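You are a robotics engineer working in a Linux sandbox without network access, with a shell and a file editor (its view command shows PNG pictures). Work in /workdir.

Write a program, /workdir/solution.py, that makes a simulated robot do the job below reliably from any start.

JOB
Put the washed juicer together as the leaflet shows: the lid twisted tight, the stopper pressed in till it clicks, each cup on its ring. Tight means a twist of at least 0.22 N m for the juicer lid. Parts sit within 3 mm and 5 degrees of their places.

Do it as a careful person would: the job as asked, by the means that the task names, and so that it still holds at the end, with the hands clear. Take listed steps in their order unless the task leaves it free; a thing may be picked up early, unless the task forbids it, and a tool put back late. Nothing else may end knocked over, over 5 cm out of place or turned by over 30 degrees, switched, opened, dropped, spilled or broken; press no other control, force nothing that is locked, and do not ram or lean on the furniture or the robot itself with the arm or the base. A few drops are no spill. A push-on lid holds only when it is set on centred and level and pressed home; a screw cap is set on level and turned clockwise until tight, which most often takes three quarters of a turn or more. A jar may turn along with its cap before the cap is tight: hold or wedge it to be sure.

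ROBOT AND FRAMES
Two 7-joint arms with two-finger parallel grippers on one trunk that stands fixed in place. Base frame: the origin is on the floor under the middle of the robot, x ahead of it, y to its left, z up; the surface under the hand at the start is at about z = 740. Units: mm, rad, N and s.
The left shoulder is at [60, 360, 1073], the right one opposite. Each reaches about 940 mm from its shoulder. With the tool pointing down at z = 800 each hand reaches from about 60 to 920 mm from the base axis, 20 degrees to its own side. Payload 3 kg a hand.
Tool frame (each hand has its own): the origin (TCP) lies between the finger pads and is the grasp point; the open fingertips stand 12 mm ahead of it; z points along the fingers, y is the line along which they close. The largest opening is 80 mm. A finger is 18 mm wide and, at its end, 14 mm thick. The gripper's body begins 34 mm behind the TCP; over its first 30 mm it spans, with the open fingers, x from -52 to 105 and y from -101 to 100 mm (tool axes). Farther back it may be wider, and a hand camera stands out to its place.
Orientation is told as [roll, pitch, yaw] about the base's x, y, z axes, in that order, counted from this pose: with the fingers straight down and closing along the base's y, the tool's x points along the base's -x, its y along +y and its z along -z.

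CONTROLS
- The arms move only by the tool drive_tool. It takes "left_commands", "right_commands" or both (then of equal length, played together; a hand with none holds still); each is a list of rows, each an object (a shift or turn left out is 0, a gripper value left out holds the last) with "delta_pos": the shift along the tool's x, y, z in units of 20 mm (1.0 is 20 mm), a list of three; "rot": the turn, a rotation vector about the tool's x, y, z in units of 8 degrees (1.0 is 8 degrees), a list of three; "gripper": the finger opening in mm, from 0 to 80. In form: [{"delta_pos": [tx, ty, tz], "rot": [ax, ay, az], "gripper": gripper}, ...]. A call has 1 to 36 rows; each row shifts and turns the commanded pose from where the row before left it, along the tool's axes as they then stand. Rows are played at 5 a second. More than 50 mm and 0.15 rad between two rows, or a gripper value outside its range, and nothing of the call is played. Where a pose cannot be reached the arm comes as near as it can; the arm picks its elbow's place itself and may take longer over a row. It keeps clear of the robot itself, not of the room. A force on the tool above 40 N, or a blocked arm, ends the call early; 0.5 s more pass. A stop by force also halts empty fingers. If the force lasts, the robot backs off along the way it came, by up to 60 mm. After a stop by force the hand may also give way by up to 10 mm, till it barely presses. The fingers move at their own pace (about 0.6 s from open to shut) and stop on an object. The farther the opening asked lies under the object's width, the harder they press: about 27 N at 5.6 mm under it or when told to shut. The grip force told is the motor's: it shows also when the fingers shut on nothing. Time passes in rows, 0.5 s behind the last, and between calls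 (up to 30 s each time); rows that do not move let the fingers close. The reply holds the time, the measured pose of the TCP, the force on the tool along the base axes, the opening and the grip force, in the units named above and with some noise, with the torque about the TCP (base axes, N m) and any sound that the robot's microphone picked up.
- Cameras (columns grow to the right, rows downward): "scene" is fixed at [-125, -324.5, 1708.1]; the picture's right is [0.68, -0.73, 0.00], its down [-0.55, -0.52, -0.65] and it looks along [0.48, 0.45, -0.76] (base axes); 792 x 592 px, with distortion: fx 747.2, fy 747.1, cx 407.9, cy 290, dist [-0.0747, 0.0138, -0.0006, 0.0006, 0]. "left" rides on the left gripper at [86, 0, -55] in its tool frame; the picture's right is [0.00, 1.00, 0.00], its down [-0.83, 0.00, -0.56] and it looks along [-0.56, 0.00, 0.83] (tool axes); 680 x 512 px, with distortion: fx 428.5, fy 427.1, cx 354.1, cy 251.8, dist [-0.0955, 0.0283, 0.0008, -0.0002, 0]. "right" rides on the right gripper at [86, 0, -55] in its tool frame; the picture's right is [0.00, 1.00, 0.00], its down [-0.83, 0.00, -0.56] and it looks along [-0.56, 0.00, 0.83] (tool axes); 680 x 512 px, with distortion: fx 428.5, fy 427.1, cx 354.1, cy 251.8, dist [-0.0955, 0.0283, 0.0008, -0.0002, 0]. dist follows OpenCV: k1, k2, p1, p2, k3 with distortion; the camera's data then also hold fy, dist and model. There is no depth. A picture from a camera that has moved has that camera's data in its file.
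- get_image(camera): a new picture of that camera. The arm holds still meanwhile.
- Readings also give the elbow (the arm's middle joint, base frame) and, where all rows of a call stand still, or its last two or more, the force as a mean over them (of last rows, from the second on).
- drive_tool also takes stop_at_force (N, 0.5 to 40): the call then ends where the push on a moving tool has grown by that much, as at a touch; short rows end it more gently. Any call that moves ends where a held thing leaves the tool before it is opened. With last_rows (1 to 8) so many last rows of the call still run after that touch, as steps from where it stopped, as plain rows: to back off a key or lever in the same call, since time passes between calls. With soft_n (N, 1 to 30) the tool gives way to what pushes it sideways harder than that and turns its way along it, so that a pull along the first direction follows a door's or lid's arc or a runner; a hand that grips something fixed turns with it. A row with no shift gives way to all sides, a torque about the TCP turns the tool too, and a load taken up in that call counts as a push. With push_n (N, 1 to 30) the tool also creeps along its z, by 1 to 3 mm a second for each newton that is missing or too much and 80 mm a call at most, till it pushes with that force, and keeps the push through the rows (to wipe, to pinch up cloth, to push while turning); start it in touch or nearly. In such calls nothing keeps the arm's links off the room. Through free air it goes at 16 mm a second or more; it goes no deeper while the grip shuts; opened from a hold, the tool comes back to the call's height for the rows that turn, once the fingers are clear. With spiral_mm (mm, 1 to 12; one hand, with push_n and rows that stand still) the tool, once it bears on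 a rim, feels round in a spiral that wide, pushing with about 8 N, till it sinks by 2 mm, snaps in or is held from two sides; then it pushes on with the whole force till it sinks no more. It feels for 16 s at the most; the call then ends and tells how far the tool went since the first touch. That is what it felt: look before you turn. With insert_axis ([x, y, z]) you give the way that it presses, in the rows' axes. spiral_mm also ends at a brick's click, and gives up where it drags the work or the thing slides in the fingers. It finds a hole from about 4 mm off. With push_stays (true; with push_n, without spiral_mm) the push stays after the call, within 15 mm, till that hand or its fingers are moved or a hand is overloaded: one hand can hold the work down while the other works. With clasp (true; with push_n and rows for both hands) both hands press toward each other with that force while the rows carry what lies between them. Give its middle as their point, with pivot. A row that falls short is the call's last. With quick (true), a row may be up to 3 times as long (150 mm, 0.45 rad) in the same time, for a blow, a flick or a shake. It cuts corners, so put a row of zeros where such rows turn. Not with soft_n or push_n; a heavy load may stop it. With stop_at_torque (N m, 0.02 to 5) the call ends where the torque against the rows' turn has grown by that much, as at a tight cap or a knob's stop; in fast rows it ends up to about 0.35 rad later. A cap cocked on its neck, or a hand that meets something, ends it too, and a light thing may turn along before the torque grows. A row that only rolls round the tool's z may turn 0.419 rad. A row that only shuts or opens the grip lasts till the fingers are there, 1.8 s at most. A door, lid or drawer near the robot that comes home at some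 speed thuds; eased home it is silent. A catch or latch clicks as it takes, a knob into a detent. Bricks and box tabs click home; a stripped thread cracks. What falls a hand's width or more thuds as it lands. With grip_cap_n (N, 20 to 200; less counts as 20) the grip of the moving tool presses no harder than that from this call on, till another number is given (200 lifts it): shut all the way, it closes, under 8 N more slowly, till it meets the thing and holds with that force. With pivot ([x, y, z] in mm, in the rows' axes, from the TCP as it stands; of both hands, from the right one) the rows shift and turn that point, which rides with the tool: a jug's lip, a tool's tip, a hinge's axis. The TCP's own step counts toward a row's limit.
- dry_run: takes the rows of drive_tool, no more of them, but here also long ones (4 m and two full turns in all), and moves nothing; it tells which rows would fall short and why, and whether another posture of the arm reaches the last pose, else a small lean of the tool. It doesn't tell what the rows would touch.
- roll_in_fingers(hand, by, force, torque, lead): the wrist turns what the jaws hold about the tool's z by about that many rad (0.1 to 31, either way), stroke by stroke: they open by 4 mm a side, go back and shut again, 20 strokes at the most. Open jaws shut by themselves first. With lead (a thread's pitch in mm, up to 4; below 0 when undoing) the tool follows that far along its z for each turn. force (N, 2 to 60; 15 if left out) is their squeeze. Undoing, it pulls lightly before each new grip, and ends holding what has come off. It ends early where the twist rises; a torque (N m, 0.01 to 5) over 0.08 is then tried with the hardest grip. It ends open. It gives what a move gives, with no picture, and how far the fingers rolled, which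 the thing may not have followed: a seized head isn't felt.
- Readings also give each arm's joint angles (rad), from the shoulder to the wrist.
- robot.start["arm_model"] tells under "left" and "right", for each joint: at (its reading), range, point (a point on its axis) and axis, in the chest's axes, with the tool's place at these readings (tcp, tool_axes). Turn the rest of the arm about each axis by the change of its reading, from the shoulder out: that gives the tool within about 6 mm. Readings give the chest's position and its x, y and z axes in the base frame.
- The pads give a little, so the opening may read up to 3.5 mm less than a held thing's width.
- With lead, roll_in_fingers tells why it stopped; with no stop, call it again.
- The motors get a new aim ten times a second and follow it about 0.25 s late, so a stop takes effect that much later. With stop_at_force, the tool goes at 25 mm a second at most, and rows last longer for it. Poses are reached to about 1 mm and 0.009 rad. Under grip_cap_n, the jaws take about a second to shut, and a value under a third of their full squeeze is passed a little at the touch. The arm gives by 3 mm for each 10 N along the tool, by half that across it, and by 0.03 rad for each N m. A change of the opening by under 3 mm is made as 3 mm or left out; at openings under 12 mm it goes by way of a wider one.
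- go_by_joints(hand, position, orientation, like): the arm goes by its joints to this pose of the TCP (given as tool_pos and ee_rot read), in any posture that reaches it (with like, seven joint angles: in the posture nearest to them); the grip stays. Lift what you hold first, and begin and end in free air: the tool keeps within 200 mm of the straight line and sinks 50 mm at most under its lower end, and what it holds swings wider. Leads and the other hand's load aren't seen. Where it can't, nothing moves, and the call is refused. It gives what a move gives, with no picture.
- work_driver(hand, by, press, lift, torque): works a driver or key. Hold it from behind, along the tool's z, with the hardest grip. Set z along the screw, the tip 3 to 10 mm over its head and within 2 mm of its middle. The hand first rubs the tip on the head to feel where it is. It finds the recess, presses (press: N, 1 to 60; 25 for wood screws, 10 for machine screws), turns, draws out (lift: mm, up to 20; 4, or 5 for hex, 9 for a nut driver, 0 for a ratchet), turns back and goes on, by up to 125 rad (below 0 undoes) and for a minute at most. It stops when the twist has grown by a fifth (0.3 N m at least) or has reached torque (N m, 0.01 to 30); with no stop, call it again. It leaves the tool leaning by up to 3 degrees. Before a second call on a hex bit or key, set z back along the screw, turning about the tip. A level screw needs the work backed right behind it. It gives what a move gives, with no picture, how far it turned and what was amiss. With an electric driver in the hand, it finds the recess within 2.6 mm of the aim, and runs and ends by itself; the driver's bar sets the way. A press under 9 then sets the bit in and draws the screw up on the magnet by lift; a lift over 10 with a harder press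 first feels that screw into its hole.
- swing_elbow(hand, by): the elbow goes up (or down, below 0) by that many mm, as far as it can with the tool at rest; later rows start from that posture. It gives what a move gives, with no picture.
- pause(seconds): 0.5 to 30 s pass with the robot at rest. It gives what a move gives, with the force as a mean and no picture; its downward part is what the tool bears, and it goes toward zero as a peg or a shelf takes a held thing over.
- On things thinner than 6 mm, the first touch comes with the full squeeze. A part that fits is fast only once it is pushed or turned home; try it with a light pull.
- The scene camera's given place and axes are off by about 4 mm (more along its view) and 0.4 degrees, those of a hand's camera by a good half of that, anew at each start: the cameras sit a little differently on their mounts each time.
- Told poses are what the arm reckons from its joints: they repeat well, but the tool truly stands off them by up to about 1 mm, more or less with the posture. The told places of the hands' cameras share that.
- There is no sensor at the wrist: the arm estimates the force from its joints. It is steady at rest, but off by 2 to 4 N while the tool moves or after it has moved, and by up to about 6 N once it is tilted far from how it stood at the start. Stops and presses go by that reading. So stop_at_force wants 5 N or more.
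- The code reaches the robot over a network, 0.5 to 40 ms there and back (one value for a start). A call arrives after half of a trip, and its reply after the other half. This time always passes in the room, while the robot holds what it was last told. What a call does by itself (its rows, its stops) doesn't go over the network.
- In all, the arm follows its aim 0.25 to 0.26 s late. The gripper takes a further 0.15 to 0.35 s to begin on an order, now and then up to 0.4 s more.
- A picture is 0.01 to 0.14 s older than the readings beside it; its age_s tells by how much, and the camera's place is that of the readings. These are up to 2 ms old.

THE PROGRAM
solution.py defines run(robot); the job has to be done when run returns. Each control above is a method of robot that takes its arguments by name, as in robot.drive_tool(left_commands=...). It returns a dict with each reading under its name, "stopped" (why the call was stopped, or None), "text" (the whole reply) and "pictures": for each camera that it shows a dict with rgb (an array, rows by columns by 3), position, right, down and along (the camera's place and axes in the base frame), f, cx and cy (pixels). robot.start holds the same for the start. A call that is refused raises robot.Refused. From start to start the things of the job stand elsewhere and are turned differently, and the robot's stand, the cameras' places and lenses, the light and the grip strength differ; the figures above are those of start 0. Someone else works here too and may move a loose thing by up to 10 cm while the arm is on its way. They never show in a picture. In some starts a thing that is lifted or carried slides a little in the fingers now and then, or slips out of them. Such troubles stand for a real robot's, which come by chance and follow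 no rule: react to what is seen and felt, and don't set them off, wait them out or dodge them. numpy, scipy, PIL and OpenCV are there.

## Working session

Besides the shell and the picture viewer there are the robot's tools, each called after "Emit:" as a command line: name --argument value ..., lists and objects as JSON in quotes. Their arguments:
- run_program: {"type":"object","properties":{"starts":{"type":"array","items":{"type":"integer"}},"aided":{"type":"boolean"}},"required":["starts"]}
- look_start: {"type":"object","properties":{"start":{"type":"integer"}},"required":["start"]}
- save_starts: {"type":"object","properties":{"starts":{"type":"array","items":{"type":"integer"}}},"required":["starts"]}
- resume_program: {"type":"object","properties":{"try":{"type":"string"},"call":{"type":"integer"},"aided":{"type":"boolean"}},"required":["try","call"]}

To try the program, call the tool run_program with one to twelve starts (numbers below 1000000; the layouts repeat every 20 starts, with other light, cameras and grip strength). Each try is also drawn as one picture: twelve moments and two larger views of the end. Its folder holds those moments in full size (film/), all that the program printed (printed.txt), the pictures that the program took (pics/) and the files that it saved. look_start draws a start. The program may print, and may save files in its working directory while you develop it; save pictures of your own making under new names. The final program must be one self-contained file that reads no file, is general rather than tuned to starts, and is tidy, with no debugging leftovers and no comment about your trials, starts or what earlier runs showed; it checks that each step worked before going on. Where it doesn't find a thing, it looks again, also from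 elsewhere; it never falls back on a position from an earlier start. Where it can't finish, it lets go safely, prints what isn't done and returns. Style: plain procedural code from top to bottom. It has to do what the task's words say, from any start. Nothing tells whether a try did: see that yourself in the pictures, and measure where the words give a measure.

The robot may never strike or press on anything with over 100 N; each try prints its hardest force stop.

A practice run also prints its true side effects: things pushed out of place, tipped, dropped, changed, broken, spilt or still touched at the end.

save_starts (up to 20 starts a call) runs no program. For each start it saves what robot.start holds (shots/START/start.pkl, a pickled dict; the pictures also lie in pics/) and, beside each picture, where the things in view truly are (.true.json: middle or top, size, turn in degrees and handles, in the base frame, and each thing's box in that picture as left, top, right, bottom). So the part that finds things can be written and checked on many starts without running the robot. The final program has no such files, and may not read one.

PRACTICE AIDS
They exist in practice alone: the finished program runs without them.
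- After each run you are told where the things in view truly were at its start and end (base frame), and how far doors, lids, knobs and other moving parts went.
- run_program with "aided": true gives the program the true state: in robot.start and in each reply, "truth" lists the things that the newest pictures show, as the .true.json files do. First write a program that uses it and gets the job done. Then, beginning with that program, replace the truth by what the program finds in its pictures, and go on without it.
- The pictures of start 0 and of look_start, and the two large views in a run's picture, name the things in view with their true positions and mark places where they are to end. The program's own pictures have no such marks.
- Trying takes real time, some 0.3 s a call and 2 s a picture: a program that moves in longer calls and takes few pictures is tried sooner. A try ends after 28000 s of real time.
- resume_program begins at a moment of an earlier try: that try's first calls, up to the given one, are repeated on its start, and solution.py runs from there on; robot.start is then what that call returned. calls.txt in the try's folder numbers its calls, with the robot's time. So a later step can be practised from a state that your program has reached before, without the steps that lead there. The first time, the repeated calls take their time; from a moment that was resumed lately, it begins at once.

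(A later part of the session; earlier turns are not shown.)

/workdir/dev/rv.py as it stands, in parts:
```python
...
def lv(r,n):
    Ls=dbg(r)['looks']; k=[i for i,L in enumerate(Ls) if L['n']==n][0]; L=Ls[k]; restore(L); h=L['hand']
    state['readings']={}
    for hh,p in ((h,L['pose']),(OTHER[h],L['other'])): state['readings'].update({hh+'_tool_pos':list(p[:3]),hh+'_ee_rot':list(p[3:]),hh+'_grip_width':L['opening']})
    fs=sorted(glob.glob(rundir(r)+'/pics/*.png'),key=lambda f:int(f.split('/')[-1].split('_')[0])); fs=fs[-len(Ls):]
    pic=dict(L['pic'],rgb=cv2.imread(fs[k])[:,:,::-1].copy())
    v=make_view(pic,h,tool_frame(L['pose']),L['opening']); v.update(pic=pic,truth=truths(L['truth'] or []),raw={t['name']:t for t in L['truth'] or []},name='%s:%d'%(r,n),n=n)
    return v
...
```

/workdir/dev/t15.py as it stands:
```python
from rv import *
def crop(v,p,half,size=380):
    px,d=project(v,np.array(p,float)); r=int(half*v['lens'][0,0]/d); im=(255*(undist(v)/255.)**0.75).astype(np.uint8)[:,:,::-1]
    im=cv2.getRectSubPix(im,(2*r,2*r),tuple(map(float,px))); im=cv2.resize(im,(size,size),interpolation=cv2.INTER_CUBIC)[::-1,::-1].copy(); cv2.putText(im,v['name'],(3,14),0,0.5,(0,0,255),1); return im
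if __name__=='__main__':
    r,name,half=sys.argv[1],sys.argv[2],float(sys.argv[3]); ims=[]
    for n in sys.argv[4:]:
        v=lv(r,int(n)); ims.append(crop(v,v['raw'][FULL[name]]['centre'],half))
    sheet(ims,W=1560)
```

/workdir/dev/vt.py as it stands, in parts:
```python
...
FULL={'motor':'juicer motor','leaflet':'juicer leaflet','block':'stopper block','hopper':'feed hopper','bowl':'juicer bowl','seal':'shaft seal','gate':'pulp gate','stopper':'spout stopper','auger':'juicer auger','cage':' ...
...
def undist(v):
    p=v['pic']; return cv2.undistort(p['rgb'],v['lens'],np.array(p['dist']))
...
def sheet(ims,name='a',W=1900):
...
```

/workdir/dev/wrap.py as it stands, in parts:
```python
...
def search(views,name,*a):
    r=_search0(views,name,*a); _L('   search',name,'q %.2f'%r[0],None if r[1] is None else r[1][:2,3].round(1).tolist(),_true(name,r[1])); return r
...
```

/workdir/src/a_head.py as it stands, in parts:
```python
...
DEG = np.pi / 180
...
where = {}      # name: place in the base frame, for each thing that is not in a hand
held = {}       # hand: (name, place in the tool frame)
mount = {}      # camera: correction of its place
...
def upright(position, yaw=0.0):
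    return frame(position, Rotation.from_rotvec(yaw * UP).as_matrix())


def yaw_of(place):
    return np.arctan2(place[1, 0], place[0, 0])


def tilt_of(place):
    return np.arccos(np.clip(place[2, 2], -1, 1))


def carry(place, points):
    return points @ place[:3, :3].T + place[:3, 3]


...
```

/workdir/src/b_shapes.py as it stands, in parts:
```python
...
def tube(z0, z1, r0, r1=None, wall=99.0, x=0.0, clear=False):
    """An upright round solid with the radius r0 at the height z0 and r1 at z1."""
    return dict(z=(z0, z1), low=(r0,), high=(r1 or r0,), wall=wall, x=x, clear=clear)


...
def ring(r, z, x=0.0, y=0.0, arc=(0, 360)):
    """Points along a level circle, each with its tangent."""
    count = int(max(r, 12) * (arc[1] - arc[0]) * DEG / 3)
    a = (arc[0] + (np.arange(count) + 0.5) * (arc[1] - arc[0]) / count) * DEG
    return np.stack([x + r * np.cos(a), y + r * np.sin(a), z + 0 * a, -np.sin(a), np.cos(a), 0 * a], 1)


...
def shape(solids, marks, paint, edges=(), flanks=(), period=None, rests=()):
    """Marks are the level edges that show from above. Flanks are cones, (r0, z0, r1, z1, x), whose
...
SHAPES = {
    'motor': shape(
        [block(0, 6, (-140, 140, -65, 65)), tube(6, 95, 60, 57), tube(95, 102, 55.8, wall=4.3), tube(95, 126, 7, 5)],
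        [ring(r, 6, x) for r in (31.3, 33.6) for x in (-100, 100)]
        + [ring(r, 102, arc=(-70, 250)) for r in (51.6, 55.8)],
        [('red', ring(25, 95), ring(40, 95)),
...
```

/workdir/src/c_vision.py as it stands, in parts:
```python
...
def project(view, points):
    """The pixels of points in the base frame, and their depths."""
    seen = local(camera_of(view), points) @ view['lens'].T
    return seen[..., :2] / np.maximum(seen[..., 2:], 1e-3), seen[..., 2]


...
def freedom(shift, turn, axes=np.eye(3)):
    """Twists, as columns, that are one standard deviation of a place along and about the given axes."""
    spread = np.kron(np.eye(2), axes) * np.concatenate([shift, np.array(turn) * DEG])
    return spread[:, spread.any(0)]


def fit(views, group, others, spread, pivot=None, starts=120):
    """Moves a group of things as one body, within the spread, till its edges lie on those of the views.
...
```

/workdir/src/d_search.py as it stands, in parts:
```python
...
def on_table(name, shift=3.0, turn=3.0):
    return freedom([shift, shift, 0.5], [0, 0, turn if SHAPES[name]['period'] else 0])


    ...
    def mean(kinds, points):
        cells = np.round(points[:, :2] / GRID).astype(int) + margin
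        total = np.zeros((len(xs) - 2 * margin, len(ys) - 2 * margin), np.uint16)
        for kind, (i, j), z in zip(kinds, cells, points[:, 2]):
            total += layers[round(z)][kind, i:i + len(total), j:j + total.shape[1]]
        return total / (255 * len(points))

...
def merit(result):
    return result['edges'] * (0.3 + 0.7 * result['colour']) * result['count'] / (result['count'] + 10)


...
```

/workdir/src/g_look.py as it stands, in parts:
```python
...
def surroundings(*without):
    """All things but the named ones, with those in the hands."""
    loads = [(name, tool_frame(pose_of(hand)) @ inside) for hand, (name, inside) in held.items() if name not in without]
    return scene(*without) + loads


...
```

View /workdir/pics/a.png

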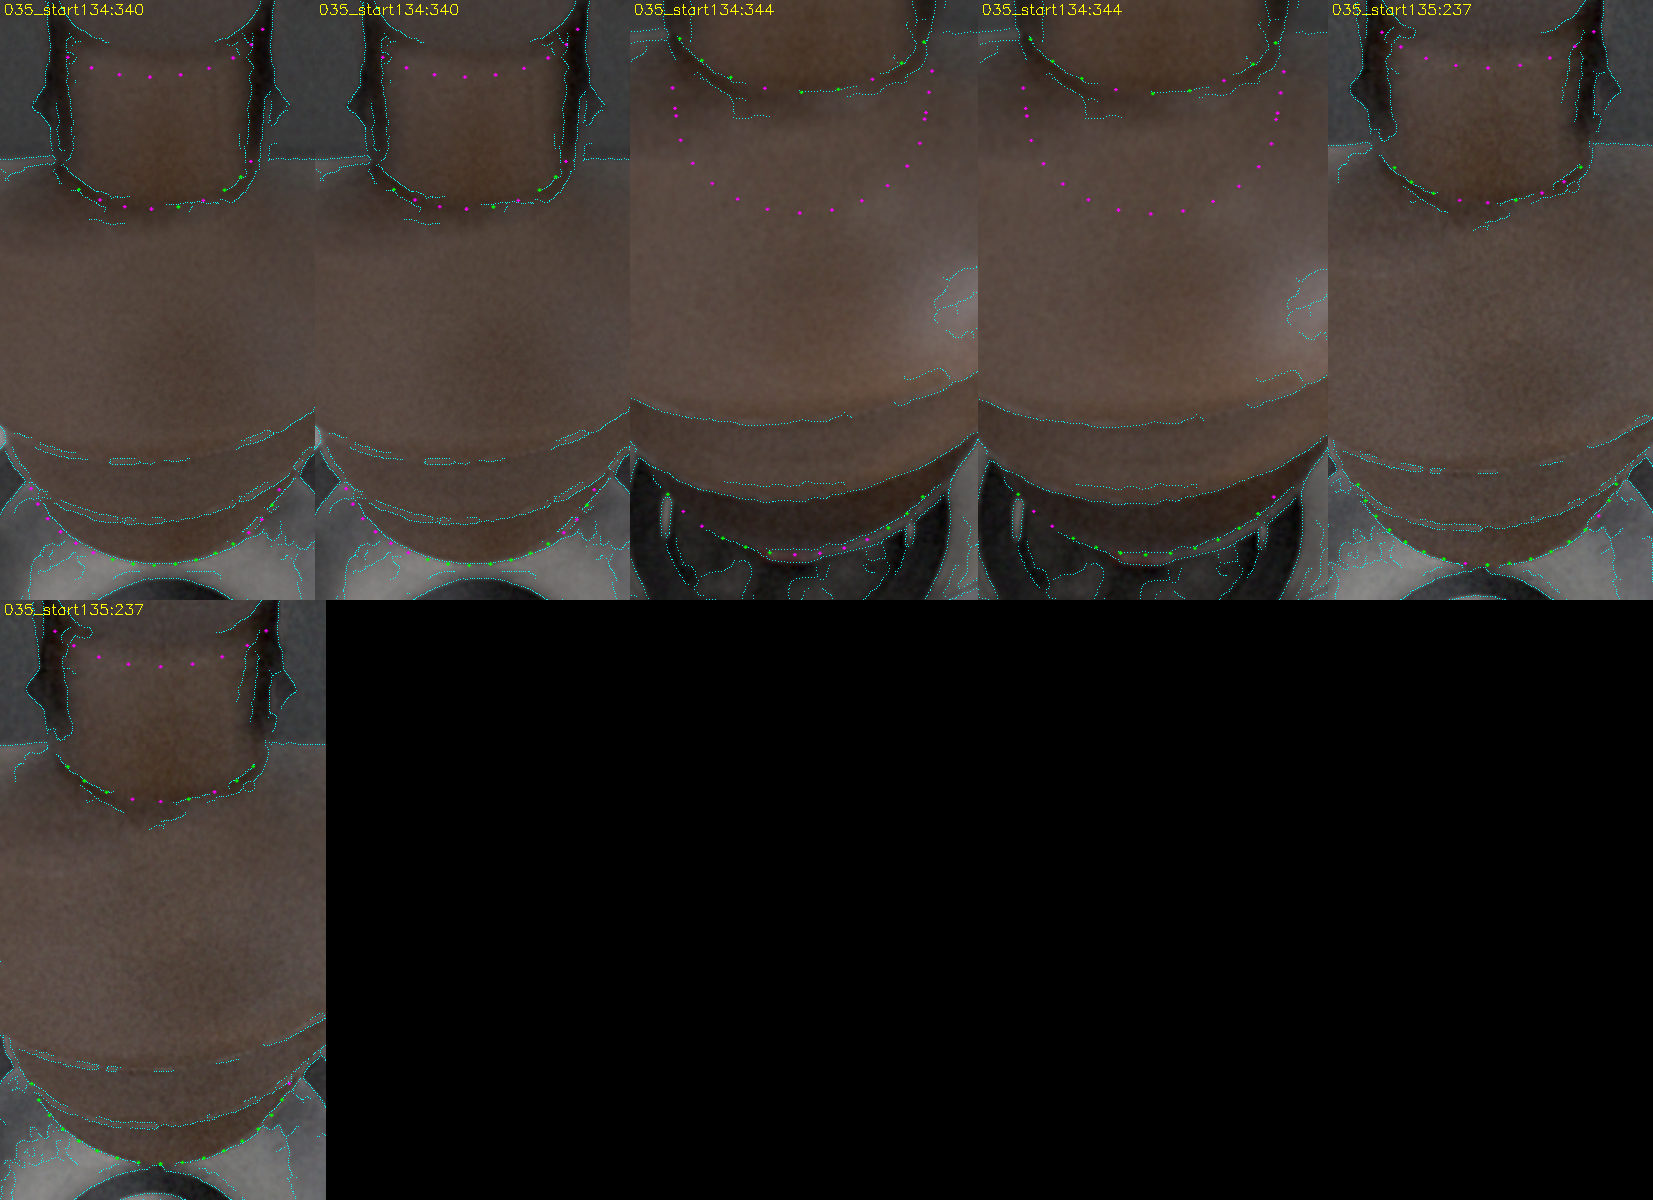

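```bash
cd /workdir && grep -nE '!!!' runs/035_start13[5-9]/log.txt runs/035_start14*/log.txt | cut -c1-150; a=$(grep -n '===== put_on lid' runs/035_start136/log.txt | cut -d: -f1); b=$(grep -n '===== put_on gate' runs/035_start136/log.txt | cut -d: -f1); sed -n "${a},${b}p" runs/035_start136/log.txt | grep -v '      \. ' | cut -c1-170; echo; grep -h -B1 'is not where it was' runs/03[3-5]*/log.txt | grep fit | cut -c1-150
```

```text
runs/035_start136/log.txt:390: 303  390.2 !!! check_seated the lid does not sit right
runs/035_start136/log.txt:418: 325  422.0 !!! check_seated the lid does not sit right
runs/035_start136/log.txt:440: 341  442.8 !!! check_seated the lid does not sit right
runs/035_start137/log.txt:220: 168  210.3 !!! reach_for the strainer is not where it was
runs/035_start137/log.txt:246: 191  244.9 !!! take the strainer is not in the left hand
runs/035_start137/log.txt:541: 428  558.1 !!! travel the stopper is not in the right hand
runs/035_start138/log.txt:540: 422  528.1 !!! reach_for the hopper is not where it was
runs/035_start139/log.txt:87:  71   97.8 !!! reach_for the bowl is not where it was
runs/035_start140/log.txt:130: 104  135.8 !!! take the seal is not in the left hand
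runs/035_start140/log.txt:328: 250  309.2 !!! reach_for the lid is not where it was
runs/035_start142/log.txt:628: 489  595.7 !!! reach_for the pusher is not where it was
 239  304.6 ===== put_on lid cpu 100
 239  304.6 take lid ('right', (81, 49, 0, 0), 0, 0, 0, 0)
 239  304.6 reach_for lid right
 240  306.5 travel right
 245  310.3    fit lid q 0.65 moved [-0.3, 0.3, -0.0] yaw 0.0 tilt 0.0 ERR [-0.6, 0.0, 0.5] yaw 0.0 truetilt 0 age 0
 248  314.8    fit lid q 0.68 moved [-0.3, -0.3, -0.1] yaw 0.0 tilt 0.0 ERR [-0.8, -0.3, 0.4] yaw 0.0 truetilt 0 age 0
 252  320.0 travel right
 257  324.6 line_up right lid
 258  324.6    fit lid q 0.65 moved [0.1, -0.4, 0.0] yaw 0.0 tilt 0.5 ERR [0.2, -0.2, -0.3] yaw 0.0 truetilt 0 age 0
 258  324.6    fit bowl q 0.60 moved [-0.0, -0.8, 0.6] yaw 0.1 tilt 0.0 ERR [-0.3, -0.7, 0.6] yaw 0.5 truetilt 0 age 0
 258  324.6 lower right lid
 261  329.5 line_up right lid
 262  329.5    fit lid q 0.64 moved [-0.0, 0.0, 0.0] yaw 0.0 tilt 0.2 ERR [-1.0, 0.0, -0.3] yaw 0.0 truetilt 0 age 0
 262  329.5    fit bowl q 0.56 moved [0.1, -0.2, 0.3] yaw 0.1 tilt 0.0 ERR [-0.2, -0.9, 0.3] yaw 0.6 truetilt 0 age 0
 267  335.4 let_go right
 269  339.9 check_seated right lid
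 270  339.9    fit bowl q 0.52 moved [0.3, -0.1, 0.5] yaw -0.1 tilt 0.0 ERR [0.1, -1.0, 0.5] yaw 0.4 truetilt 0 age 0
 270  339.9    fit lid q 0.60 moved [0.1, 0.4, 0.2] yaw 0.0 tilt 0.3 ERR [-0.9, -0.5, 0.7] yaw 0.0 truetilt 0 age 0
 270  339.9 ===== tighten_lid cpu 103
 270  339.9 reach_for lid left
 270  339.9 travel right
 275  347.2 travel left
 280  352.6    fit lid q 0.57 moved [0.4, 1.0, 0.4] yaw 0.0 tilt 0.0 ERR [-0.2, 0.6, 0.9] yaw 0.0 truetilt 0 age 0
 283  357.2    fit lid q 0.57 moved [0.2, -0.0, -0.1] yaw 0.0 tilt 0.0 ERR [-0.0, 0.6, 0.4] yaw 0.0 truetilt 0 age 0
 286  360.7 twist left
 302  390.2 check_seated left lid
 303  390.2    fit bowl q 0.37 moved [-2.6, -2.6, 0.1] yaw 2.0 tilt 0.0 ERR [-2.6, -3.7, 0.1] yaw 2.4 truetilt 0 age 0
 303  390.2    fit lid q 0.66 moved [3.1, 4.0, 0.1] yaw -0.0 tilt 0.3 ERR [0.0, 0.6, 0.6] yaw 0.0 truetilt 0 age 0
 303  390.2 !!! check_seated the lid does not sit right
 303  390.2 recover
 304  393.6 reach_for lid left
 304  393.6 travel left
 311  403.5    fit lid q 0.55 moved [-0.2, 0.1, -0.1] yaw 0.0 tilt 0.3 ERR [-0.2, 0.7, 0.6] yaw 0.0 truetilt 0 age 0
 314  408.1    fit lid q 0.59 moved [0.1, -0.4, 0.1] yaw 0.0 tilt 0.3 ERR [-0.1, 0.3, 0.7] yaw 0.0 truetilt 0 age 0
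 317  411.7 twist left
 324  422.0 check_seated left lid
 325  422.0    fit bowl q 0.25 moved [-0.1, 1.4, 0.0] yaw 0.5 tilt 0.0 ERR [-2.8, -2.3, 0.0] yaw 2.9 truetilt 0 age 0
 325  422.0    fit lid q 0.58 moved [2.8, 3.7, 0.8] yaw 0.0 tilt 0.1 ERR [-0.6, 0.1, 1.3] yaw 0.0 truetilt 0 age 0
 325  422.0 !!! check_seated the lid does not sit right
 325  422.0 recover
 326  425.4 reach_for lid left
 326  425.4 travel left
 329  426.5    fit lid q 0.59 moved [0.0, 0.0, -0.2] yaw 0.0 tilt 0.1 ERR [-0.5, 0.1, 1.1] yaw 0.0 truetilt 0 age 0
 332  431.0    fit lid q 0.57 moved [0.2, 0.5, -0.5] yaw 0.0 tilt 0.1 ERR [-0.3, 0.6, 0.8] yaw 0.0 truetilt 0 age 0
 333  432.5 twist left
 340  442.8 check_seated left lid
 341  442.8    fit bowl q 0.25 moved [0.4, 1.6, 0.1] yaw -0.5 tilt 0.0 ERR [-2.2, -2.1, 0.1] yaw 1.9 truetilt 0 age 0
 341  442.8    fit lid q 0.57 moved [2.7, 2.3, 0.8] yaw -0.0 tilt 0.2 ERR [-0.2, 0.3, 1.3] yaw 0.0 truetilt 0 age 0
 341  442.8 !!! check_seated the lid does not sit right
 341  442.8 recover
 342  446.4 reach_for lid left
 342  446.4 travel left
 345  447.4    fit lid q 0.59 moved [-0.7, -0.1, -0.3] yaw 0.0 tilt 0.2 ERR [-0.9, 0.3, 1.0] yaw 0.0 truetilt 0 age 0
 348  452.0    fit lid q 0.61 moved [0.5, 0.5, -0.7] yaw 0.0 tilt 0.2 ERR [-0.4, 0.7, 0.6] yaw 0.0 truetilt 0 age 0
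 351  455.6 twist left
 358  465.9 check_seated left lid
 359  465.9    fit bowl q 0.26 moved [0.0, 0.3, 0.3] yaw 0.6 tilt 0.0 ERR [-2.2, -0.8, 0.3] yaw 2.5 truetilt 0 age 0
 359  465.9    fit lid q 0.60 moved [2.5, 1.5, 0.2] yaw 0.0 tilt 0.1 ERR [-0.4, 0.9, 0.7] yaw 0.0 truetilt 0 age 0
 359  465.9 ===== put_on gate cpu 109

 160  201.0    fit strainer q 0.24 moved [0.5, 0.3, 1.2] yaw 0.0 tilt 0.0 ERR [0.1, -0.0, 0.9] yaw 0.0 truetilt 0 age 0
 144  191.4    fit seal q 0.02 moved [1.9, -1.2, 0.1] yaw 0.0 tilt 0.0 ERR [25.1, 89.5, 0.1] yaw 0.0 truetilt 0 age 0
 166  206.3    fit strainer q 0.07 moved [-0.6, 0.7, 0.0] yaw 0.0 tilt 0.0 ERR [-64.5, -24.1, -0.2] yaw 0.0 truetilt 0 age 0
  67   95.0    fit bowl q 0.05 moved [0.5, -4.2, -0.2] yaw -2.8 tilt 0.0 ERR [-39.7, -32.0, -0.2] yaw 0.4 truetilt 0 age 0
 169  213.2    fit strainer q 0.17 moved [-1.3, 2.8, 0.2] yaw 0.0 tilt 0.0 ERR [-54.8, -59.2, -0.1] yaw 0.0 truetilt 0 age 0
 287  352.6    fit lid q 0.12 moved [-2.6, -2.6, -0.2] yaw 0.0 tilt 0.0 ERR [34.7, -41.4, 0.3] yaw 0.0 truetilt 0 age 0
  99  132.4    fit seal q 0.23 moved [-0.1, 0.1, 0.6] yaw 0.0 tilt 0.0 ERR [-0.5, -0.1, 0.6] yaw 0.0 truetilt 0 age 0
 130  181.4    fit seal q 0.21 moved [-0.2, 0.2, 0.2] yaw 0.0 tilt 0.0 ERR [-0.2, 0.1, 0.8] yaw 0.0 truetilt 0 age 0
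 163  233.1    fit seal q 0.23 moved [-0.4, -0.1, 0.6] yaw 0.0 tilt 0.0 ERR [-0.7, -0.2, 0.7] yaw 0.0 truetilt 0 age 0
 168  210.3    fit strainer q 0.24 moved [0.3, 0.7, 1.0] yaw 0.0 tilt 0.0 ERR [0.2, 0.4, 0.8] yaw 0.0 truetilt 0 age 0
 422  528.1    fit hopper q 0.02 moved [-2.0, -0.1, -0.2] yaw 0.0 tilt 0.0 ERR [81.2, -43.7, 0.3] yaw 0.0 truetilt 0 age 0
  71   97.8    fit bowl q 0.12 moved [-0.7, 3.3, 0.2] yaw 1.0 tilt 0.0 ERR [55.5, 20.1, 0.2] yaw 2.8 truetilt 0 age 0
 250  309.2    fit lid q 0.34 moved [9.7, -10.4, 0.8] yaw 0.0 tilt 0.0 ERR [-6.3, 4.5, 0.3] yaw 0.0 truetilt 0 age 0
 489  595.7    fit pusher q 0.03 moved [-2.1, 2.5, -0.1] yaw 0.0 tilt 0.0 ERR [25.6, -60.1, -0.1] yaw 0.0 truetilt 0 age 0
```

```bash
cd /workdir/dev && cat > stats.py <<'EOF'
"""fit qualities and errors by context and part"""
import sys,glob,re,collections,numpy as np
S=collections.defaultdict(list)
for pat in sys.argv[1:]:
  for f in sorted(glob.glob('/workdir/runs/%s*/log.txt'%pat)):
    ctx='';k=0
    for l in open(f):
        w=l.split()
        if len(w)>2 and w[2] in('line_up','reach_for','check_seated','set_aside','find','let_go'): ctx=w[2];k=0
        m=re.search(r'fit ([a-z ]+) q (\S+) moved \[(.*?)\] yaw (\S+) tilt (\S+) ERR \[(.*?)\] yaw (\S+) truetilt (\S+) age (\d+)',l)
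        if m:
            k+=1
            if int(m[9])==0: S[(ctx+(str(min(k,2)) if ctx=='reach_for' else ''),m[1])].append((float(m[2]),*eval(m[6]),float(m[5])-float(m[8]),f.split('/')[-2]+':'+w[0]))
for key in sorted(S):
    if key[0] in('find','let_go','set_aside'): continue
    a=np.array([r[:5] for r in S[key]]); e=np.linalg.norm(a[:,1:4]-np.median(a[:,1:4],0),axis=1)
    print('%-13s %-10s n %3d q min %.2f p10 %.2f med %.2f | err med %s p90 %.1f max %.1f %s | dtilt max %.1f'%(*key,len(a),a[:,0].min(),np.percentile(a[:,0],10),np.median(a[:,0]),np.median(a[:,1:4],0).round(1),np.percentile(e,90),e.max(),S[key][e.argmax()][5],abs(a[:,4]).max()))
EOF
python stats.py 033 034 035
```

```text
check_seated  auger      n  19 q min 0.57 p10 0.59 med 0.62 | err med [0.2 0.  0.1] p90 0.9 max 1.1 034_start129:221 | dtilt max 0.6
check_seated  bowl       n 141 q min 0.15 p10 0.39 med 0.55 | err med [ 0.1 -0.4  0.4] p90 1.8 max 4.3 035_start136:303 | dtilt max 0.5
check_seated  cage       n  20 q min 0.56 p10 0.64 med 0.69 | err med [ 0.4  0.  -0.1] p90 1.0 max 1.6 035_start136:176 | dtilt max 0.4
check_seated  gate       n  19 q min 0.66 p10 0.67 med 0.70 | err med [ 0.  -0.7  0.4] p90 1.0 max 2.3 035_start137:402 | dtilt max 0.6
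check_seated  hopper     n  19 q min 0.80 p10 0.82 med 0.84 | err med [-0.3  0.   0.4] p90 1.1 max 1.1 034_start131:474 | dtilt max 0.2
check_seated  juice cup  n  19 q min 0.77 p10 0.78 med 0.83 | err med [-0.1  0.  -0.2] p90 1.3 max 1.5 034_start131:659 | dtilt max 0.2
check_seated  lid        n  79 q min 0.45 p10 0.48 med 0.57 | err med [-0.3 -0.1  0.6] p90 1.6 max 2.8 033_start106:332 | dtilt max 0.5
check_seated  motor      n 100 q min 0.22 p10 0.33 med 0.54 | err med [ 0.  -0.1  0.7] p90 1.2 max 1.6 034_start122:108 | dtilt max 0.0
check_seated  pulp cup   n  19 q min 0.67 p10 0.70 med 0.74 | err med [-0.1 -0.2 -0.4] p90 0.9 max 1.3 034_start123:533 | dtilt max 0.3
check_seated  pusher     n  19 q min 0.59 p10 0.64 med 0.68 | err med [ 0.6 -0.3 -0.1] p90 1.1 max 1.3 035_start139:518 | dtilt max 0.8
check_seated  seal       n  21 q min 0.60 p10 0.64 med 0.71 | err med [ 0.4 -0.1 -0.6] p90 1.3 max 1.9 034_start131:127 | dtilt max 4.5
check_seated  stopper    n  19 q min 0.62 p10 0.65 med 0.68 | err med [ 0.  -0.9  0.4] p90 1.2 max 2.4 035_start137:542 | dtilt max 0.2
check_seated  strainer   n  20 q min 0.64 p10 0.69 med 0.74 | err med [-0.2 -0.2  0.4] p90 1.0 max 1.4 034_start129:190 | dtilt max 0.6
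line_up       auger      n  75 q min 0.20 p10 0.21 med 0.29 | err med [ 0.5 -0.4 -0.2] p90 9.3 max 9.6 035_start134:459 | dtilt max 8.4
line_up       bowl       n 271 q min 0.37 p10 0.50 med 0.59 | err med [ 0.  -0.3  0.3] p90 1.7 max 3.0 034_start129:361 | dtilt max 0.9
line_up       cage       n  40 q min 0.41 p10 0.43 med 0.52 | err med [ 0.5 -0.  -0. ] p90 1.1 max 1.6 035_start136:167 | dtilt max 0.9
line_up       gate       n  59 q min 0.54 p10 0.61 med 0.68 | err med [-0.1 -1.   0.7] p90 2.9 max 3.6 033_start106:372 | dtilt max 1.4
line_up       hopper     n  38 q min 0.70 p10 0.73 med 0.79 | err med [-0.1 -0.2 -0. ] p90 0.9 max 1.1 033_start106:510 | dtilt max 0.5
line_up       juice cup  n  39 q min 0.34 p10 0.52 med 0.71 | err med [ 0.1  0.2 -0.5] p90 1.3 max 11.2 033_start107:607 | dtilt max 2.8
line_up       lid        n 114 q min 0.35 p10 0.43 med 0.61 | err med [-0.3 -0.2  0.6] p90 1.1 max 2.0 034_start128:503 | dtilt max 0.8
line_up       motor      n 220 q min 0.16 p10 0.26 med 0.53 | err med [ 0.1 -0.3  0.8] p90 1.3 max 1.7 034_start121:110 | dtilt max 0.0
line_up       pulp cup   n  38 q min 0.37 p10 0.47 med 0.65 | err med [ 0.1 -0.4 -0.4] p90 1.0 max 1.1 034_start131:616 | dtilt max 0.7
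line_up       pusher     n  38 q min 0.53 p10 0.57 med 0.59 | err med [ 0.6 -0.   0.2] p90 1.3 max 2.7 033_start107:538 | dtilt max 1.2
line_up       seal       n  42 q min 0.35 p10 0.39 med 0.44 | err med [ 1.4 -0.1 -0.6] p90 1.4 max 3.0 035_start135:125 | dtilt max 3.0
line_up       stopper    n  44 q min 0.40 p10 0.44 med 0.54 | err med [-0.2 -0.4  0.7] p90 1.3 max 1.5 033_start106:443 | dtilt max 1.0
line_up       strainer   n  42 q min 0.49 p10 0.62 med 0.67 | err med [-0.4 -0.   0.5] p90 1.2 max 1.6 035_start136:199 | dtilt max 2.7
reach_for1    auger      n  22 q min 0.36 p10 0.55 med 0.62 | err med [ 0.   0.2 -0.1] p90 0.9 max 1.3 034_start123:228 | dtilt max 0.0
reach_for1    bowl       n  25 q min 0.05 p10 0.39 med 0.62 | err med [ 0.3 -0.1  0.3] p90 1.9 max 51.2 034_start122:67 | dtilt max 0.0
reach_for1    cage       n  20 q min 0.49 p10 0.55 med 0.70 | err med [ 0.2 -0.1  0.2] p90 1.1 max 1.6 035_start136:151 | dtilt max 0.0
reach_for1    gate       n  32 q min 0.69 p10 0.71 med 0.80 | err med [ 0.1 -0.2  0.2] p90 1.1 max 1.5 034_start123:323 | dtilt max 0.0
reach_for1    hopper     n  21 q min 0.76 p10 0.86 med 0.88 | err med [-0.1  0.1  0.8] p90 0.9 max 2.0 034_start123:449 | dtilt max 0.0
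reach_for1    juice cup  n  23 q min 0.57 p10 0.66 med 0.77 | err med [ 0.2  0.  -0.2] p90 1.1 max 1.4 035_start137:722 | dtilt max 0.3
reach_for1    lid        n  44 q min 0.34 p10 0.55 med 0.60 | err med [-0.2 -0.   0.8] p90 1.2 max 21.4 034_start133:284 | dtilt max 0.3
reach_for1    pulp cup   n  19 q min 0.40 p10 0.59 med 0.84 | err med [-0.1 -0.2 -0.1] p90 1.2 max 1.4 034_start123:511 | dtilt max 0.0
reach_for1    pusher     n  26 q min 0.48 p10 0.59 med 0.66 | err med [ 0.  -0.2  0.1] p90 1.0 max 1.7 034_start124:496 | dtilt max 0.4
reach_for1    seal       n  31 q min 0.64 p10 0.75 med 0.82 | err med [ 0.1 -0.2 -0.1] p90 1.1 max 1.5 035_start136:104 | dtilt max 0.0
reach_for1    stopper    n  25 q min 0.52 p10 0.62 med 0.69 | err med [ 0.4 -0.2  0.2] p90 1.5 max 2.1 035_start139:393 | dtilt max 0.1
reach_for1    strainer   n  26 q min 0.24 p10 0.36 med 0.78 | err med [-0.2 -0.3  0.6] p90 1.0 max 1.4 034_start131:183 | dtilt max 0.0
reach_for2    auger      n  22 q min 0.27 p10 0.41 med 0.53 | err med [ 0.4  0.1 -0. ] p90 1.1 max 1.5 034_start121:213 | dtilt max 0.0
reach_for2    bowl       n  24 q min 0.12 p10 0.45 med 0.62 | err med [0.2 0.2 0.1] p90 1.7 max 58.8 035_start139:71 | dtilt max 0.0
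reach_for2    cage       n  20 q min 0.33 p10 0.42 med 0.47 | err med [0.2 0.  0.8] p90 1.0 max 1.8 035_start136:154 | dtilt max 0.0
reach_for2    gate       n  32 q min 0.49 p10 0.68 med 0.78 | err med [ 0.1 -0.2  0.3] p90 1.7 max 2.8 034_start131:350 | dtilt max 0.0
reach_for2    hopper     n  21 q min 0.02 p10 0.80 med 0.84 | err med [-0.1  0.   0.4] p90 0.8 max 92.3 035_start138:422 | dtilt max 0.0
reach_for2    juice cup  n  23 q min 0.49 p10 0.60 med 0.81 | err med [ 0.2 -0.2 -0.3] p90 1.4 max 1.7 035_start135:567 | dtilt max 0.2
reach_for2    lid        n  43 q min 0.12 p10 0.58 med 0.66 | err med [-0.3 -0.2  0.7] p90 1.1 max 54.1 034_start133:287 | dtilt max 0.3
reach_for2    pulp cup   n  19 q min 0.62 p10 0.64 med 0.70 | err med [ 0.  -0.2  0. ] p90 1.1 max 1.1 034_start133:566 | dtilt max 0.0
reach_for2    pusher     n  26 q min 0.03 p10 0.60 med 0.66 | err med [-0.3 -0.2  0.4] p90 2.3 max 65.3 035_start142:489 | dtilt max 1.6
reach_for2    seal       n  31 q min 0.02 p10 0.23 med 0.76 | err med [ 0.1 -0.2  0.4] p90 1.0 max 93.1 033_start110:144 | dtilt max 0.0
reach_for2    stopper    n  25 q min 0.51 p10 0.53 med 0.62 | err med [ 0.3 -0.2  0.7] p90 1.1 max 1.7 035_start139:396 | dtilt max 0.9
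reach_for2    strainer   n  24 q min 0.07 p10 0.61 med 0.66 | err med [-0.2 -0.   0.4] p90 1.4 max 80.5 034_start128:169 | dtilt max 0.0
```

```bash
cd /workdir/dev && export OMP_NUM_THREADS=1 OPENBLAS_NUM_THREADS=1 && cat > t47.py <<'EOF'
from rv import *
import re
from t15 import crop
ims=[]
for f in sorted(glob.glob('/workdir/runs/03[45]*/log.txt'))[::2]:
    r=f.split('/')[-2]; t=open(f).read()
    m=re.search(r'line_up \w+ auger\n *(\d+)',t)
    if not m: continue
    v=lv(r,int(m[1])); P=v['tool']@held[v['hand']][1]
    px,d=project(v,carry(P,np.array([0,0,60.]))); R=150; im=(255*(undist(v)/255.)**0.6).astype(np.uint8)[:,:,::-1]
    lo=np.array([px[0]-R*0.8,px[1]-R*1.3]).astype(int); hi=np.minimum((lo+[1.6*R,2.4*R]).astype(int),v['size']); k=1.9
    im=cv2.resize(im[lo[1]:hi[1],lo[0]:hi[0]],None,fx=k,fy=k,interpolation=cv2.INTER_CUBIC)
    for p in ((v['points']-lo+.5)*k).astype(int):
        if 0<=p[0]<im.shape[1] and 0<=p[1]<im.shape[0]: im[p[1],p[0]]=(255,255,0)
    for rr,z in ((11,72.6),(11,57.5),(20,-0.5)):
        for p in (project(v,carry(P,ring(rr,z)[:,:3]))[0]-lo+.5)*k-.5: cv2.circle(im,(int(p[0]*8),int(p[1]*8)),10,(255,0,255),-1,cv2.LINE_AA,3)
    im=im[::-1,::-1].copy(); cv2.putText(im,v['name'],(3,14),0,0.5,(0,255,255),1); ims.append(im)
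sheet(ims,W=1900)
EOF
python t47.py
```

```text
(no output)
```

View /workdir/pics/a.png

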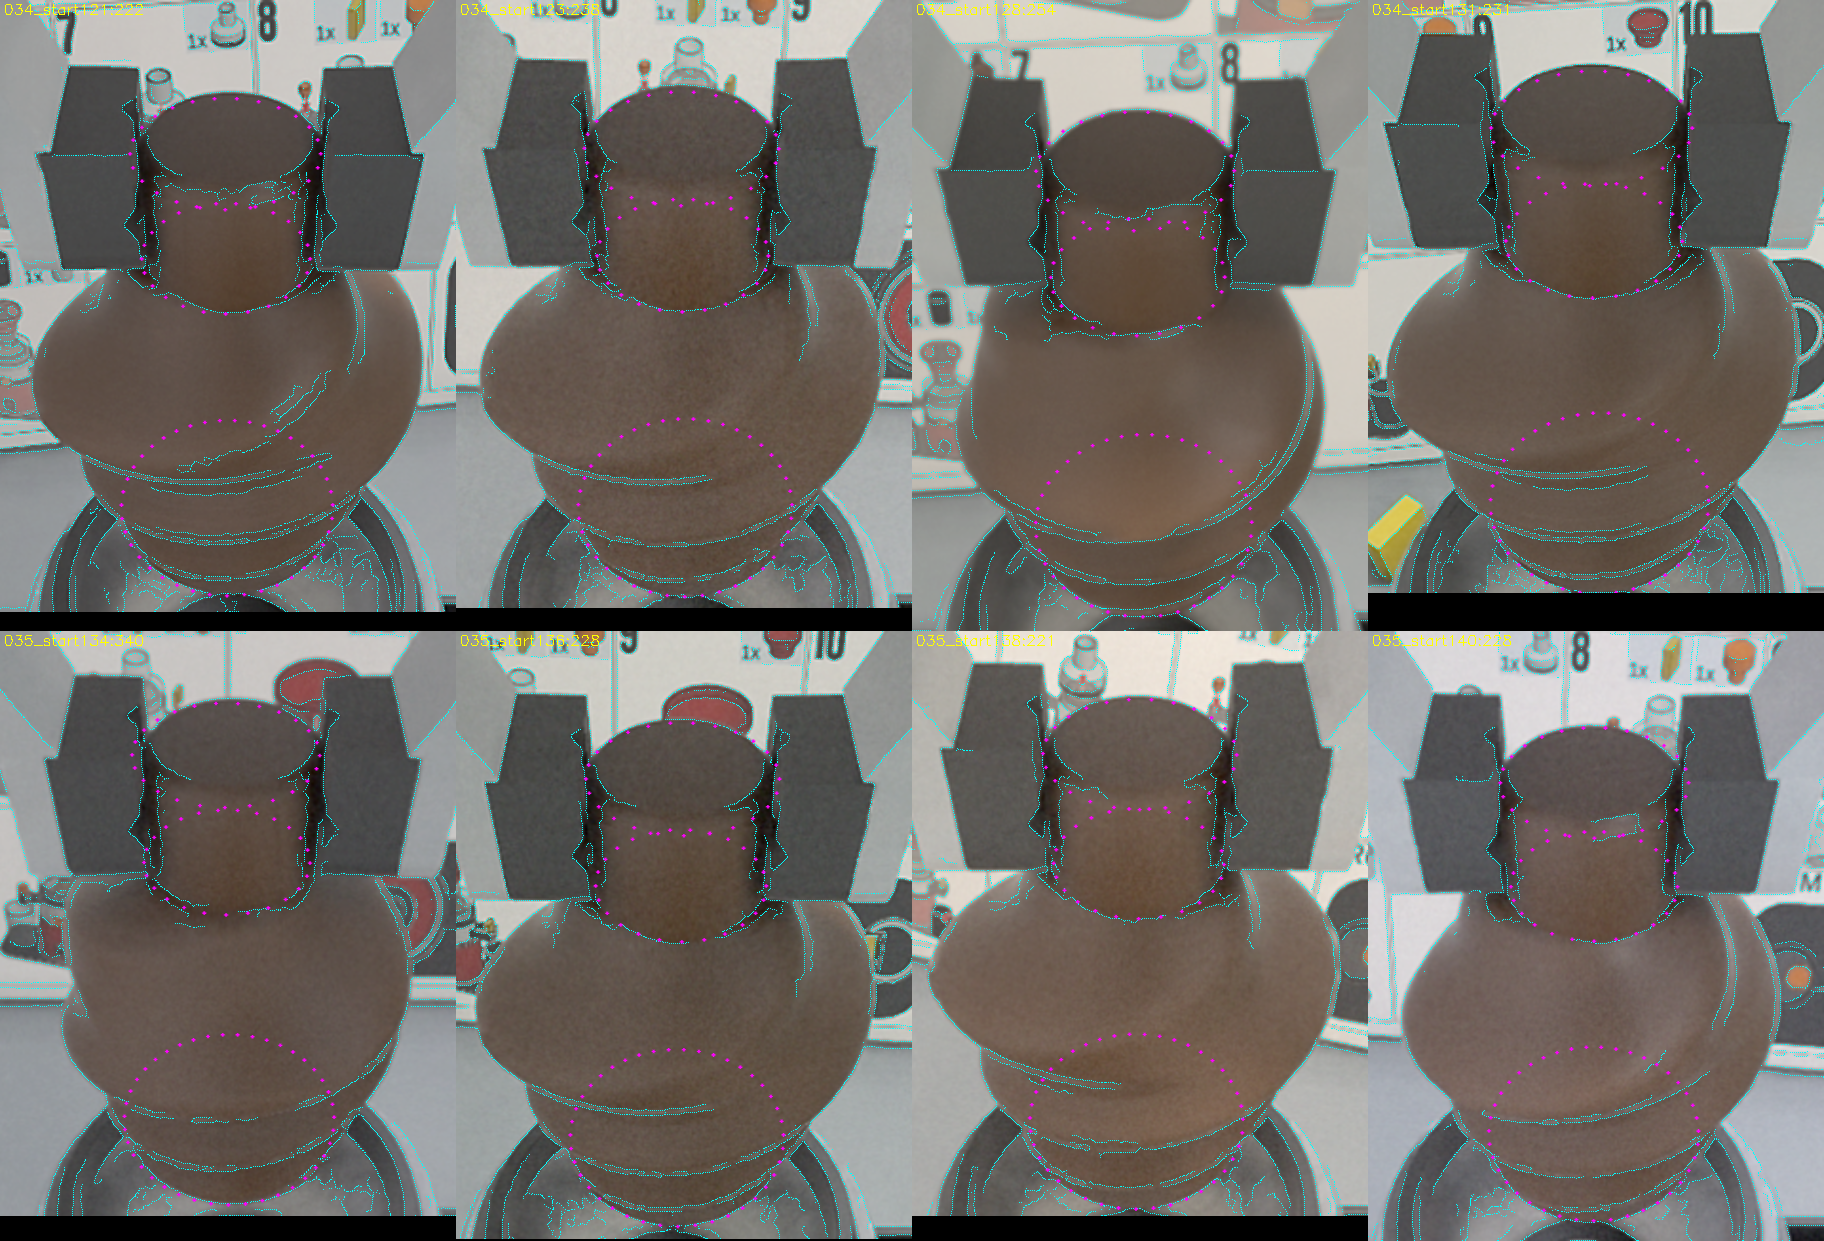

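```bash
cd /workdir/dev && export OMP_NUM_THREADS=1 OPENBLAS_NUM_THREADS=1 && cat > t48.py <<'EOF'
from rv import *
import re,copy
V=[]
for f in sorted(glob.glob('/workdir/runs/03[345]*/log.txt')):
    r=f.split('/')[-2]; t=open(f).read()
    ns=[int(n) for n in re.findall(r'(\d+) +\S+ +fit auger q',t)]
    ns=sorted(set(ns))[:3]
    for n in ns:
        v=lv(r,n); P=v['tool']@held[v['hand']][1] if v['hand'] in held else where['auger']
        V.append((v,P,copy.deepcopy(mount),surroundings('auger'),v['hand'] in held))
print(len(V))
def trial(top,neck,foot,extra=()):
    SHAPES['auger']=shape([tube(0, 30, 19.5, 27), tube(30, 48, 28), tube(48, 58, 27, 20), tube(58, 72, 11),tube(72,74,10,8)],
        [ring(*top)], [('brown', ring(6, 74), ring(17, 58))],[ring(*neck), ring(*foot),*extra], [(11, 58, 11, 72, 0)], rests=[(0, 80), (0, 120)])
    out={True:[],False:[]}
    for v,P,m,oth,h in V:
        mount.update(m); axes=upright([0,0,0],yaw_of(v['tool']))[:3,:3]
        r=fit([v],[('auger',P)],oth,freedom([1.2,.8,.8],[.7,.7,0],axes) if h else on_table('auger',2),v['tool'][:3,3] if h else None,starts=60)
        Q=r['motion']@P; e=carry(Q,np.array([0,0,37.]))-v['raw'][FULL['auger']]['centre']
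        out[h].append((merit(r),r['count'],*e,tilt_of(Q)/DEG))
    for h in out:
        a=np.array(out[h]); print('   hand' if h else '   table','q %.2f min %.2f n %.0f'%(a[:,0].mean(),a[:,0].min(),a[:,1].mean()),'err',a[:,2:].mean(0).round(2),a[:,2:].std(0).round(2),end='')
    print(' ',top,neck,foot)
for top in ((11,72.6),(10.6,73.3),(10.3,73.6),(10,73.8),(10.6,73.8),(10.3,73.2)):
    trial(top,(11,57.5),(20,-0.5))
EOF
time python t48.py
```

```text
60
   hand q 0.38 min 0.23 n 42 err [ 0.36 -0.21  0.3   0.4 ] [0.55 0.37 0.43 0.21]   table q 0.55 min 0.26 n 60 err [0.15 0.05 0.   0.  ] [0.48 0.43 0.22 0.  ]  (11, 72.6) (11, 57.5) (20, -0.5)
   hand q 0.40 min 0.25 n 44 err [ 0.68 -0.19 -0.21  0.49] [0.52 0.39 0.32 0.21]   table q 0.53 min 0.26 n 60 err [ 0.2   0.09 -0.09  0.  ] [0.5  0.48 0.18 0.  ]  (10.6, 73.3) (11, 57.5) (20, -0.5)
   hand q 0.41 min 0.25 n 45 err [ 0.7  -0.21 -0.31  0.47] [0.48 0.38 0.33 0.23]   table q 0.53 min 0.27 n 60 err [ 0.19  0.11 -0.08  0.  ] [0.54 0.47 0.2  0.  ]  (10.3, 73.6) (11, 57.5) (20, -0.5)
   hand q 0.41 min 0.25 n 47 err [ 0.73 -0.19 -0.31  0.57] [0.48 0.38 0.31 0.28]   table q 0.53 min 0.26 n 60 err [ 0.19  0.07 -0.04  0.  ] [0.54 0.46 0.23 0.  ]  (10, 73.8) (11, 57.5) (20, -0.5)
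   hand q 0.39 min 0.23 n 44 err [ 0.89 -0.2  -0.71  0.55] [0.52 0.43 0.29 0.19]   table q 0.51 min 0.26 n 60 err [ 0.27  0.09 -0.34  0.  ] [0.54 0.48 0.2  0.  ]  (10.6, 73.8) (11, 57.5) (20, -0.5)
   hand q 0.40 min 0.25 n 45 err [ 0.46 -0.19  0.16  0.42] [0.51 0.39 0.35 0.2 ]   table q 0.53 min 0.25 n 60 err [0.12 0.11 0.14 0.  ] [0.52 0.48 0.18 0.  ]  (10.3, 73.2) (11, 57.5) (20, -0.5)
real	0m14.078s
user	0m13.697s
sys	0m0.757s
```

```bash
cd /workdir/dev && export OMP_NUM_THREADS=1 OPENBLAS_NUM_THREADS=1 && python - <<'EOF'
s=open('t48.py').read()
s=s.replace("r['count'],*e,tilt_of(Q)/DEG)","r['count'],*e,tilt_of(Q)/DEG,r['edges'],r['colour'])")
s=s[:s.index('for top in')]+'''for neck,foot in (((11,57.5),(20,-0.5)),((11,57.8),(19,0)),((11.3,57.8),(19.5,0)),((11,58),(18.5,0)),((10.8,57.2),(18,-1)),((11,57.5),(19,-1))):
    trial((10.4,73.2),neck,foot)
'''
open('t48.py','w').write(s)
EOF
time python t48.py
```

```text
60
   hand q 0.40 min 0.25 n 44 err [ 0.51 -0.2   0.07  0.44  0.7   0.58] [0.51 0.37 0.35 0.21 0.04 0.25]   table q 0.53 min 0.26 n 60 err [0.13 0.07 0.1  0.   0.73 0.78] [0.53 0.44 0.19 0.   0.05 0.19]  (10.4, 73.2) (11, 57.5) (20, -0.5)
   hand q 0.36 min 0.21 n 36 err [-0.49 -0.2   0.48  0.81  0.65  0.58] [0.67 0.35 0.42 0.34 0.04 0.24]   table q 0.48 min 0.26 n 51 err [-0.25  0.09  0.22  0.    0.68  0.79] [0.78 0.46 0.31 0.   0.06 0.18]  (10.4, 73.2) (11, 57.8) (19, 0)
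   hand q 0.39 min 0.23 n 42 err [-0.1  -0.18  0.3   0.69  0.68  0.58] [0.62 0.41 0.42 0.26 0.05 0.24]   table q 0.48 min 0.26 n 60 err [-0.19  0.06  0.22  0.    0.66  0.78] [0.7  0.47 0.34 0.   0.05 0.18]  (10.4, 73.2) (11.3, 57.8) (19.5, 0)
   hand q 0.30 min 0.17 n 28 err [ 0.17 -0.18  0.25  0.39  0.57  0.59] [0.59 0.37 0.36 0.16 0.05 0.25]   table q 0.48 min 0.25 n 48 err [-0.11  0.07  0.14  0.    0.68  0.79] [0.55 0.45 0.17 0.   0.06 0.18]  (10.4, 73.2) (11, 58) (18.5, 0)
   hand q 0.32 min 0.19 n 29 err [ 0.66 -0.15  0.02  0.37  0.62  0.58] [0.54 0.4  0.35 0.18 0.05 0.25]   table q 0.48 min 0.26 n 47 err [0.16 0.11 0.07 0.   0.68 0.78] [0.61 0.48 0.17 0.   0.06 0.18]  (10.4, 73.2) (10.8, 57.2) (18, -1)
   hand q 0.38 min 0.23 n 41 err [-0.13 -0.2   0.32  0.73  0.68  0.58] [0.59 0.4  0.38 0.3  0.04 0.24]   table q 0.49 min 0.27 n 58 err [-0.15  0.09  0.2   0.    0.68  0.79] [0.84 0.46 0.36 0.   0.05 0.18]  (10.4, 73.2) (11, 57.5) (19, -1)
real	0m13.493s
user	0m13.097s
sys	0m0.928s
```

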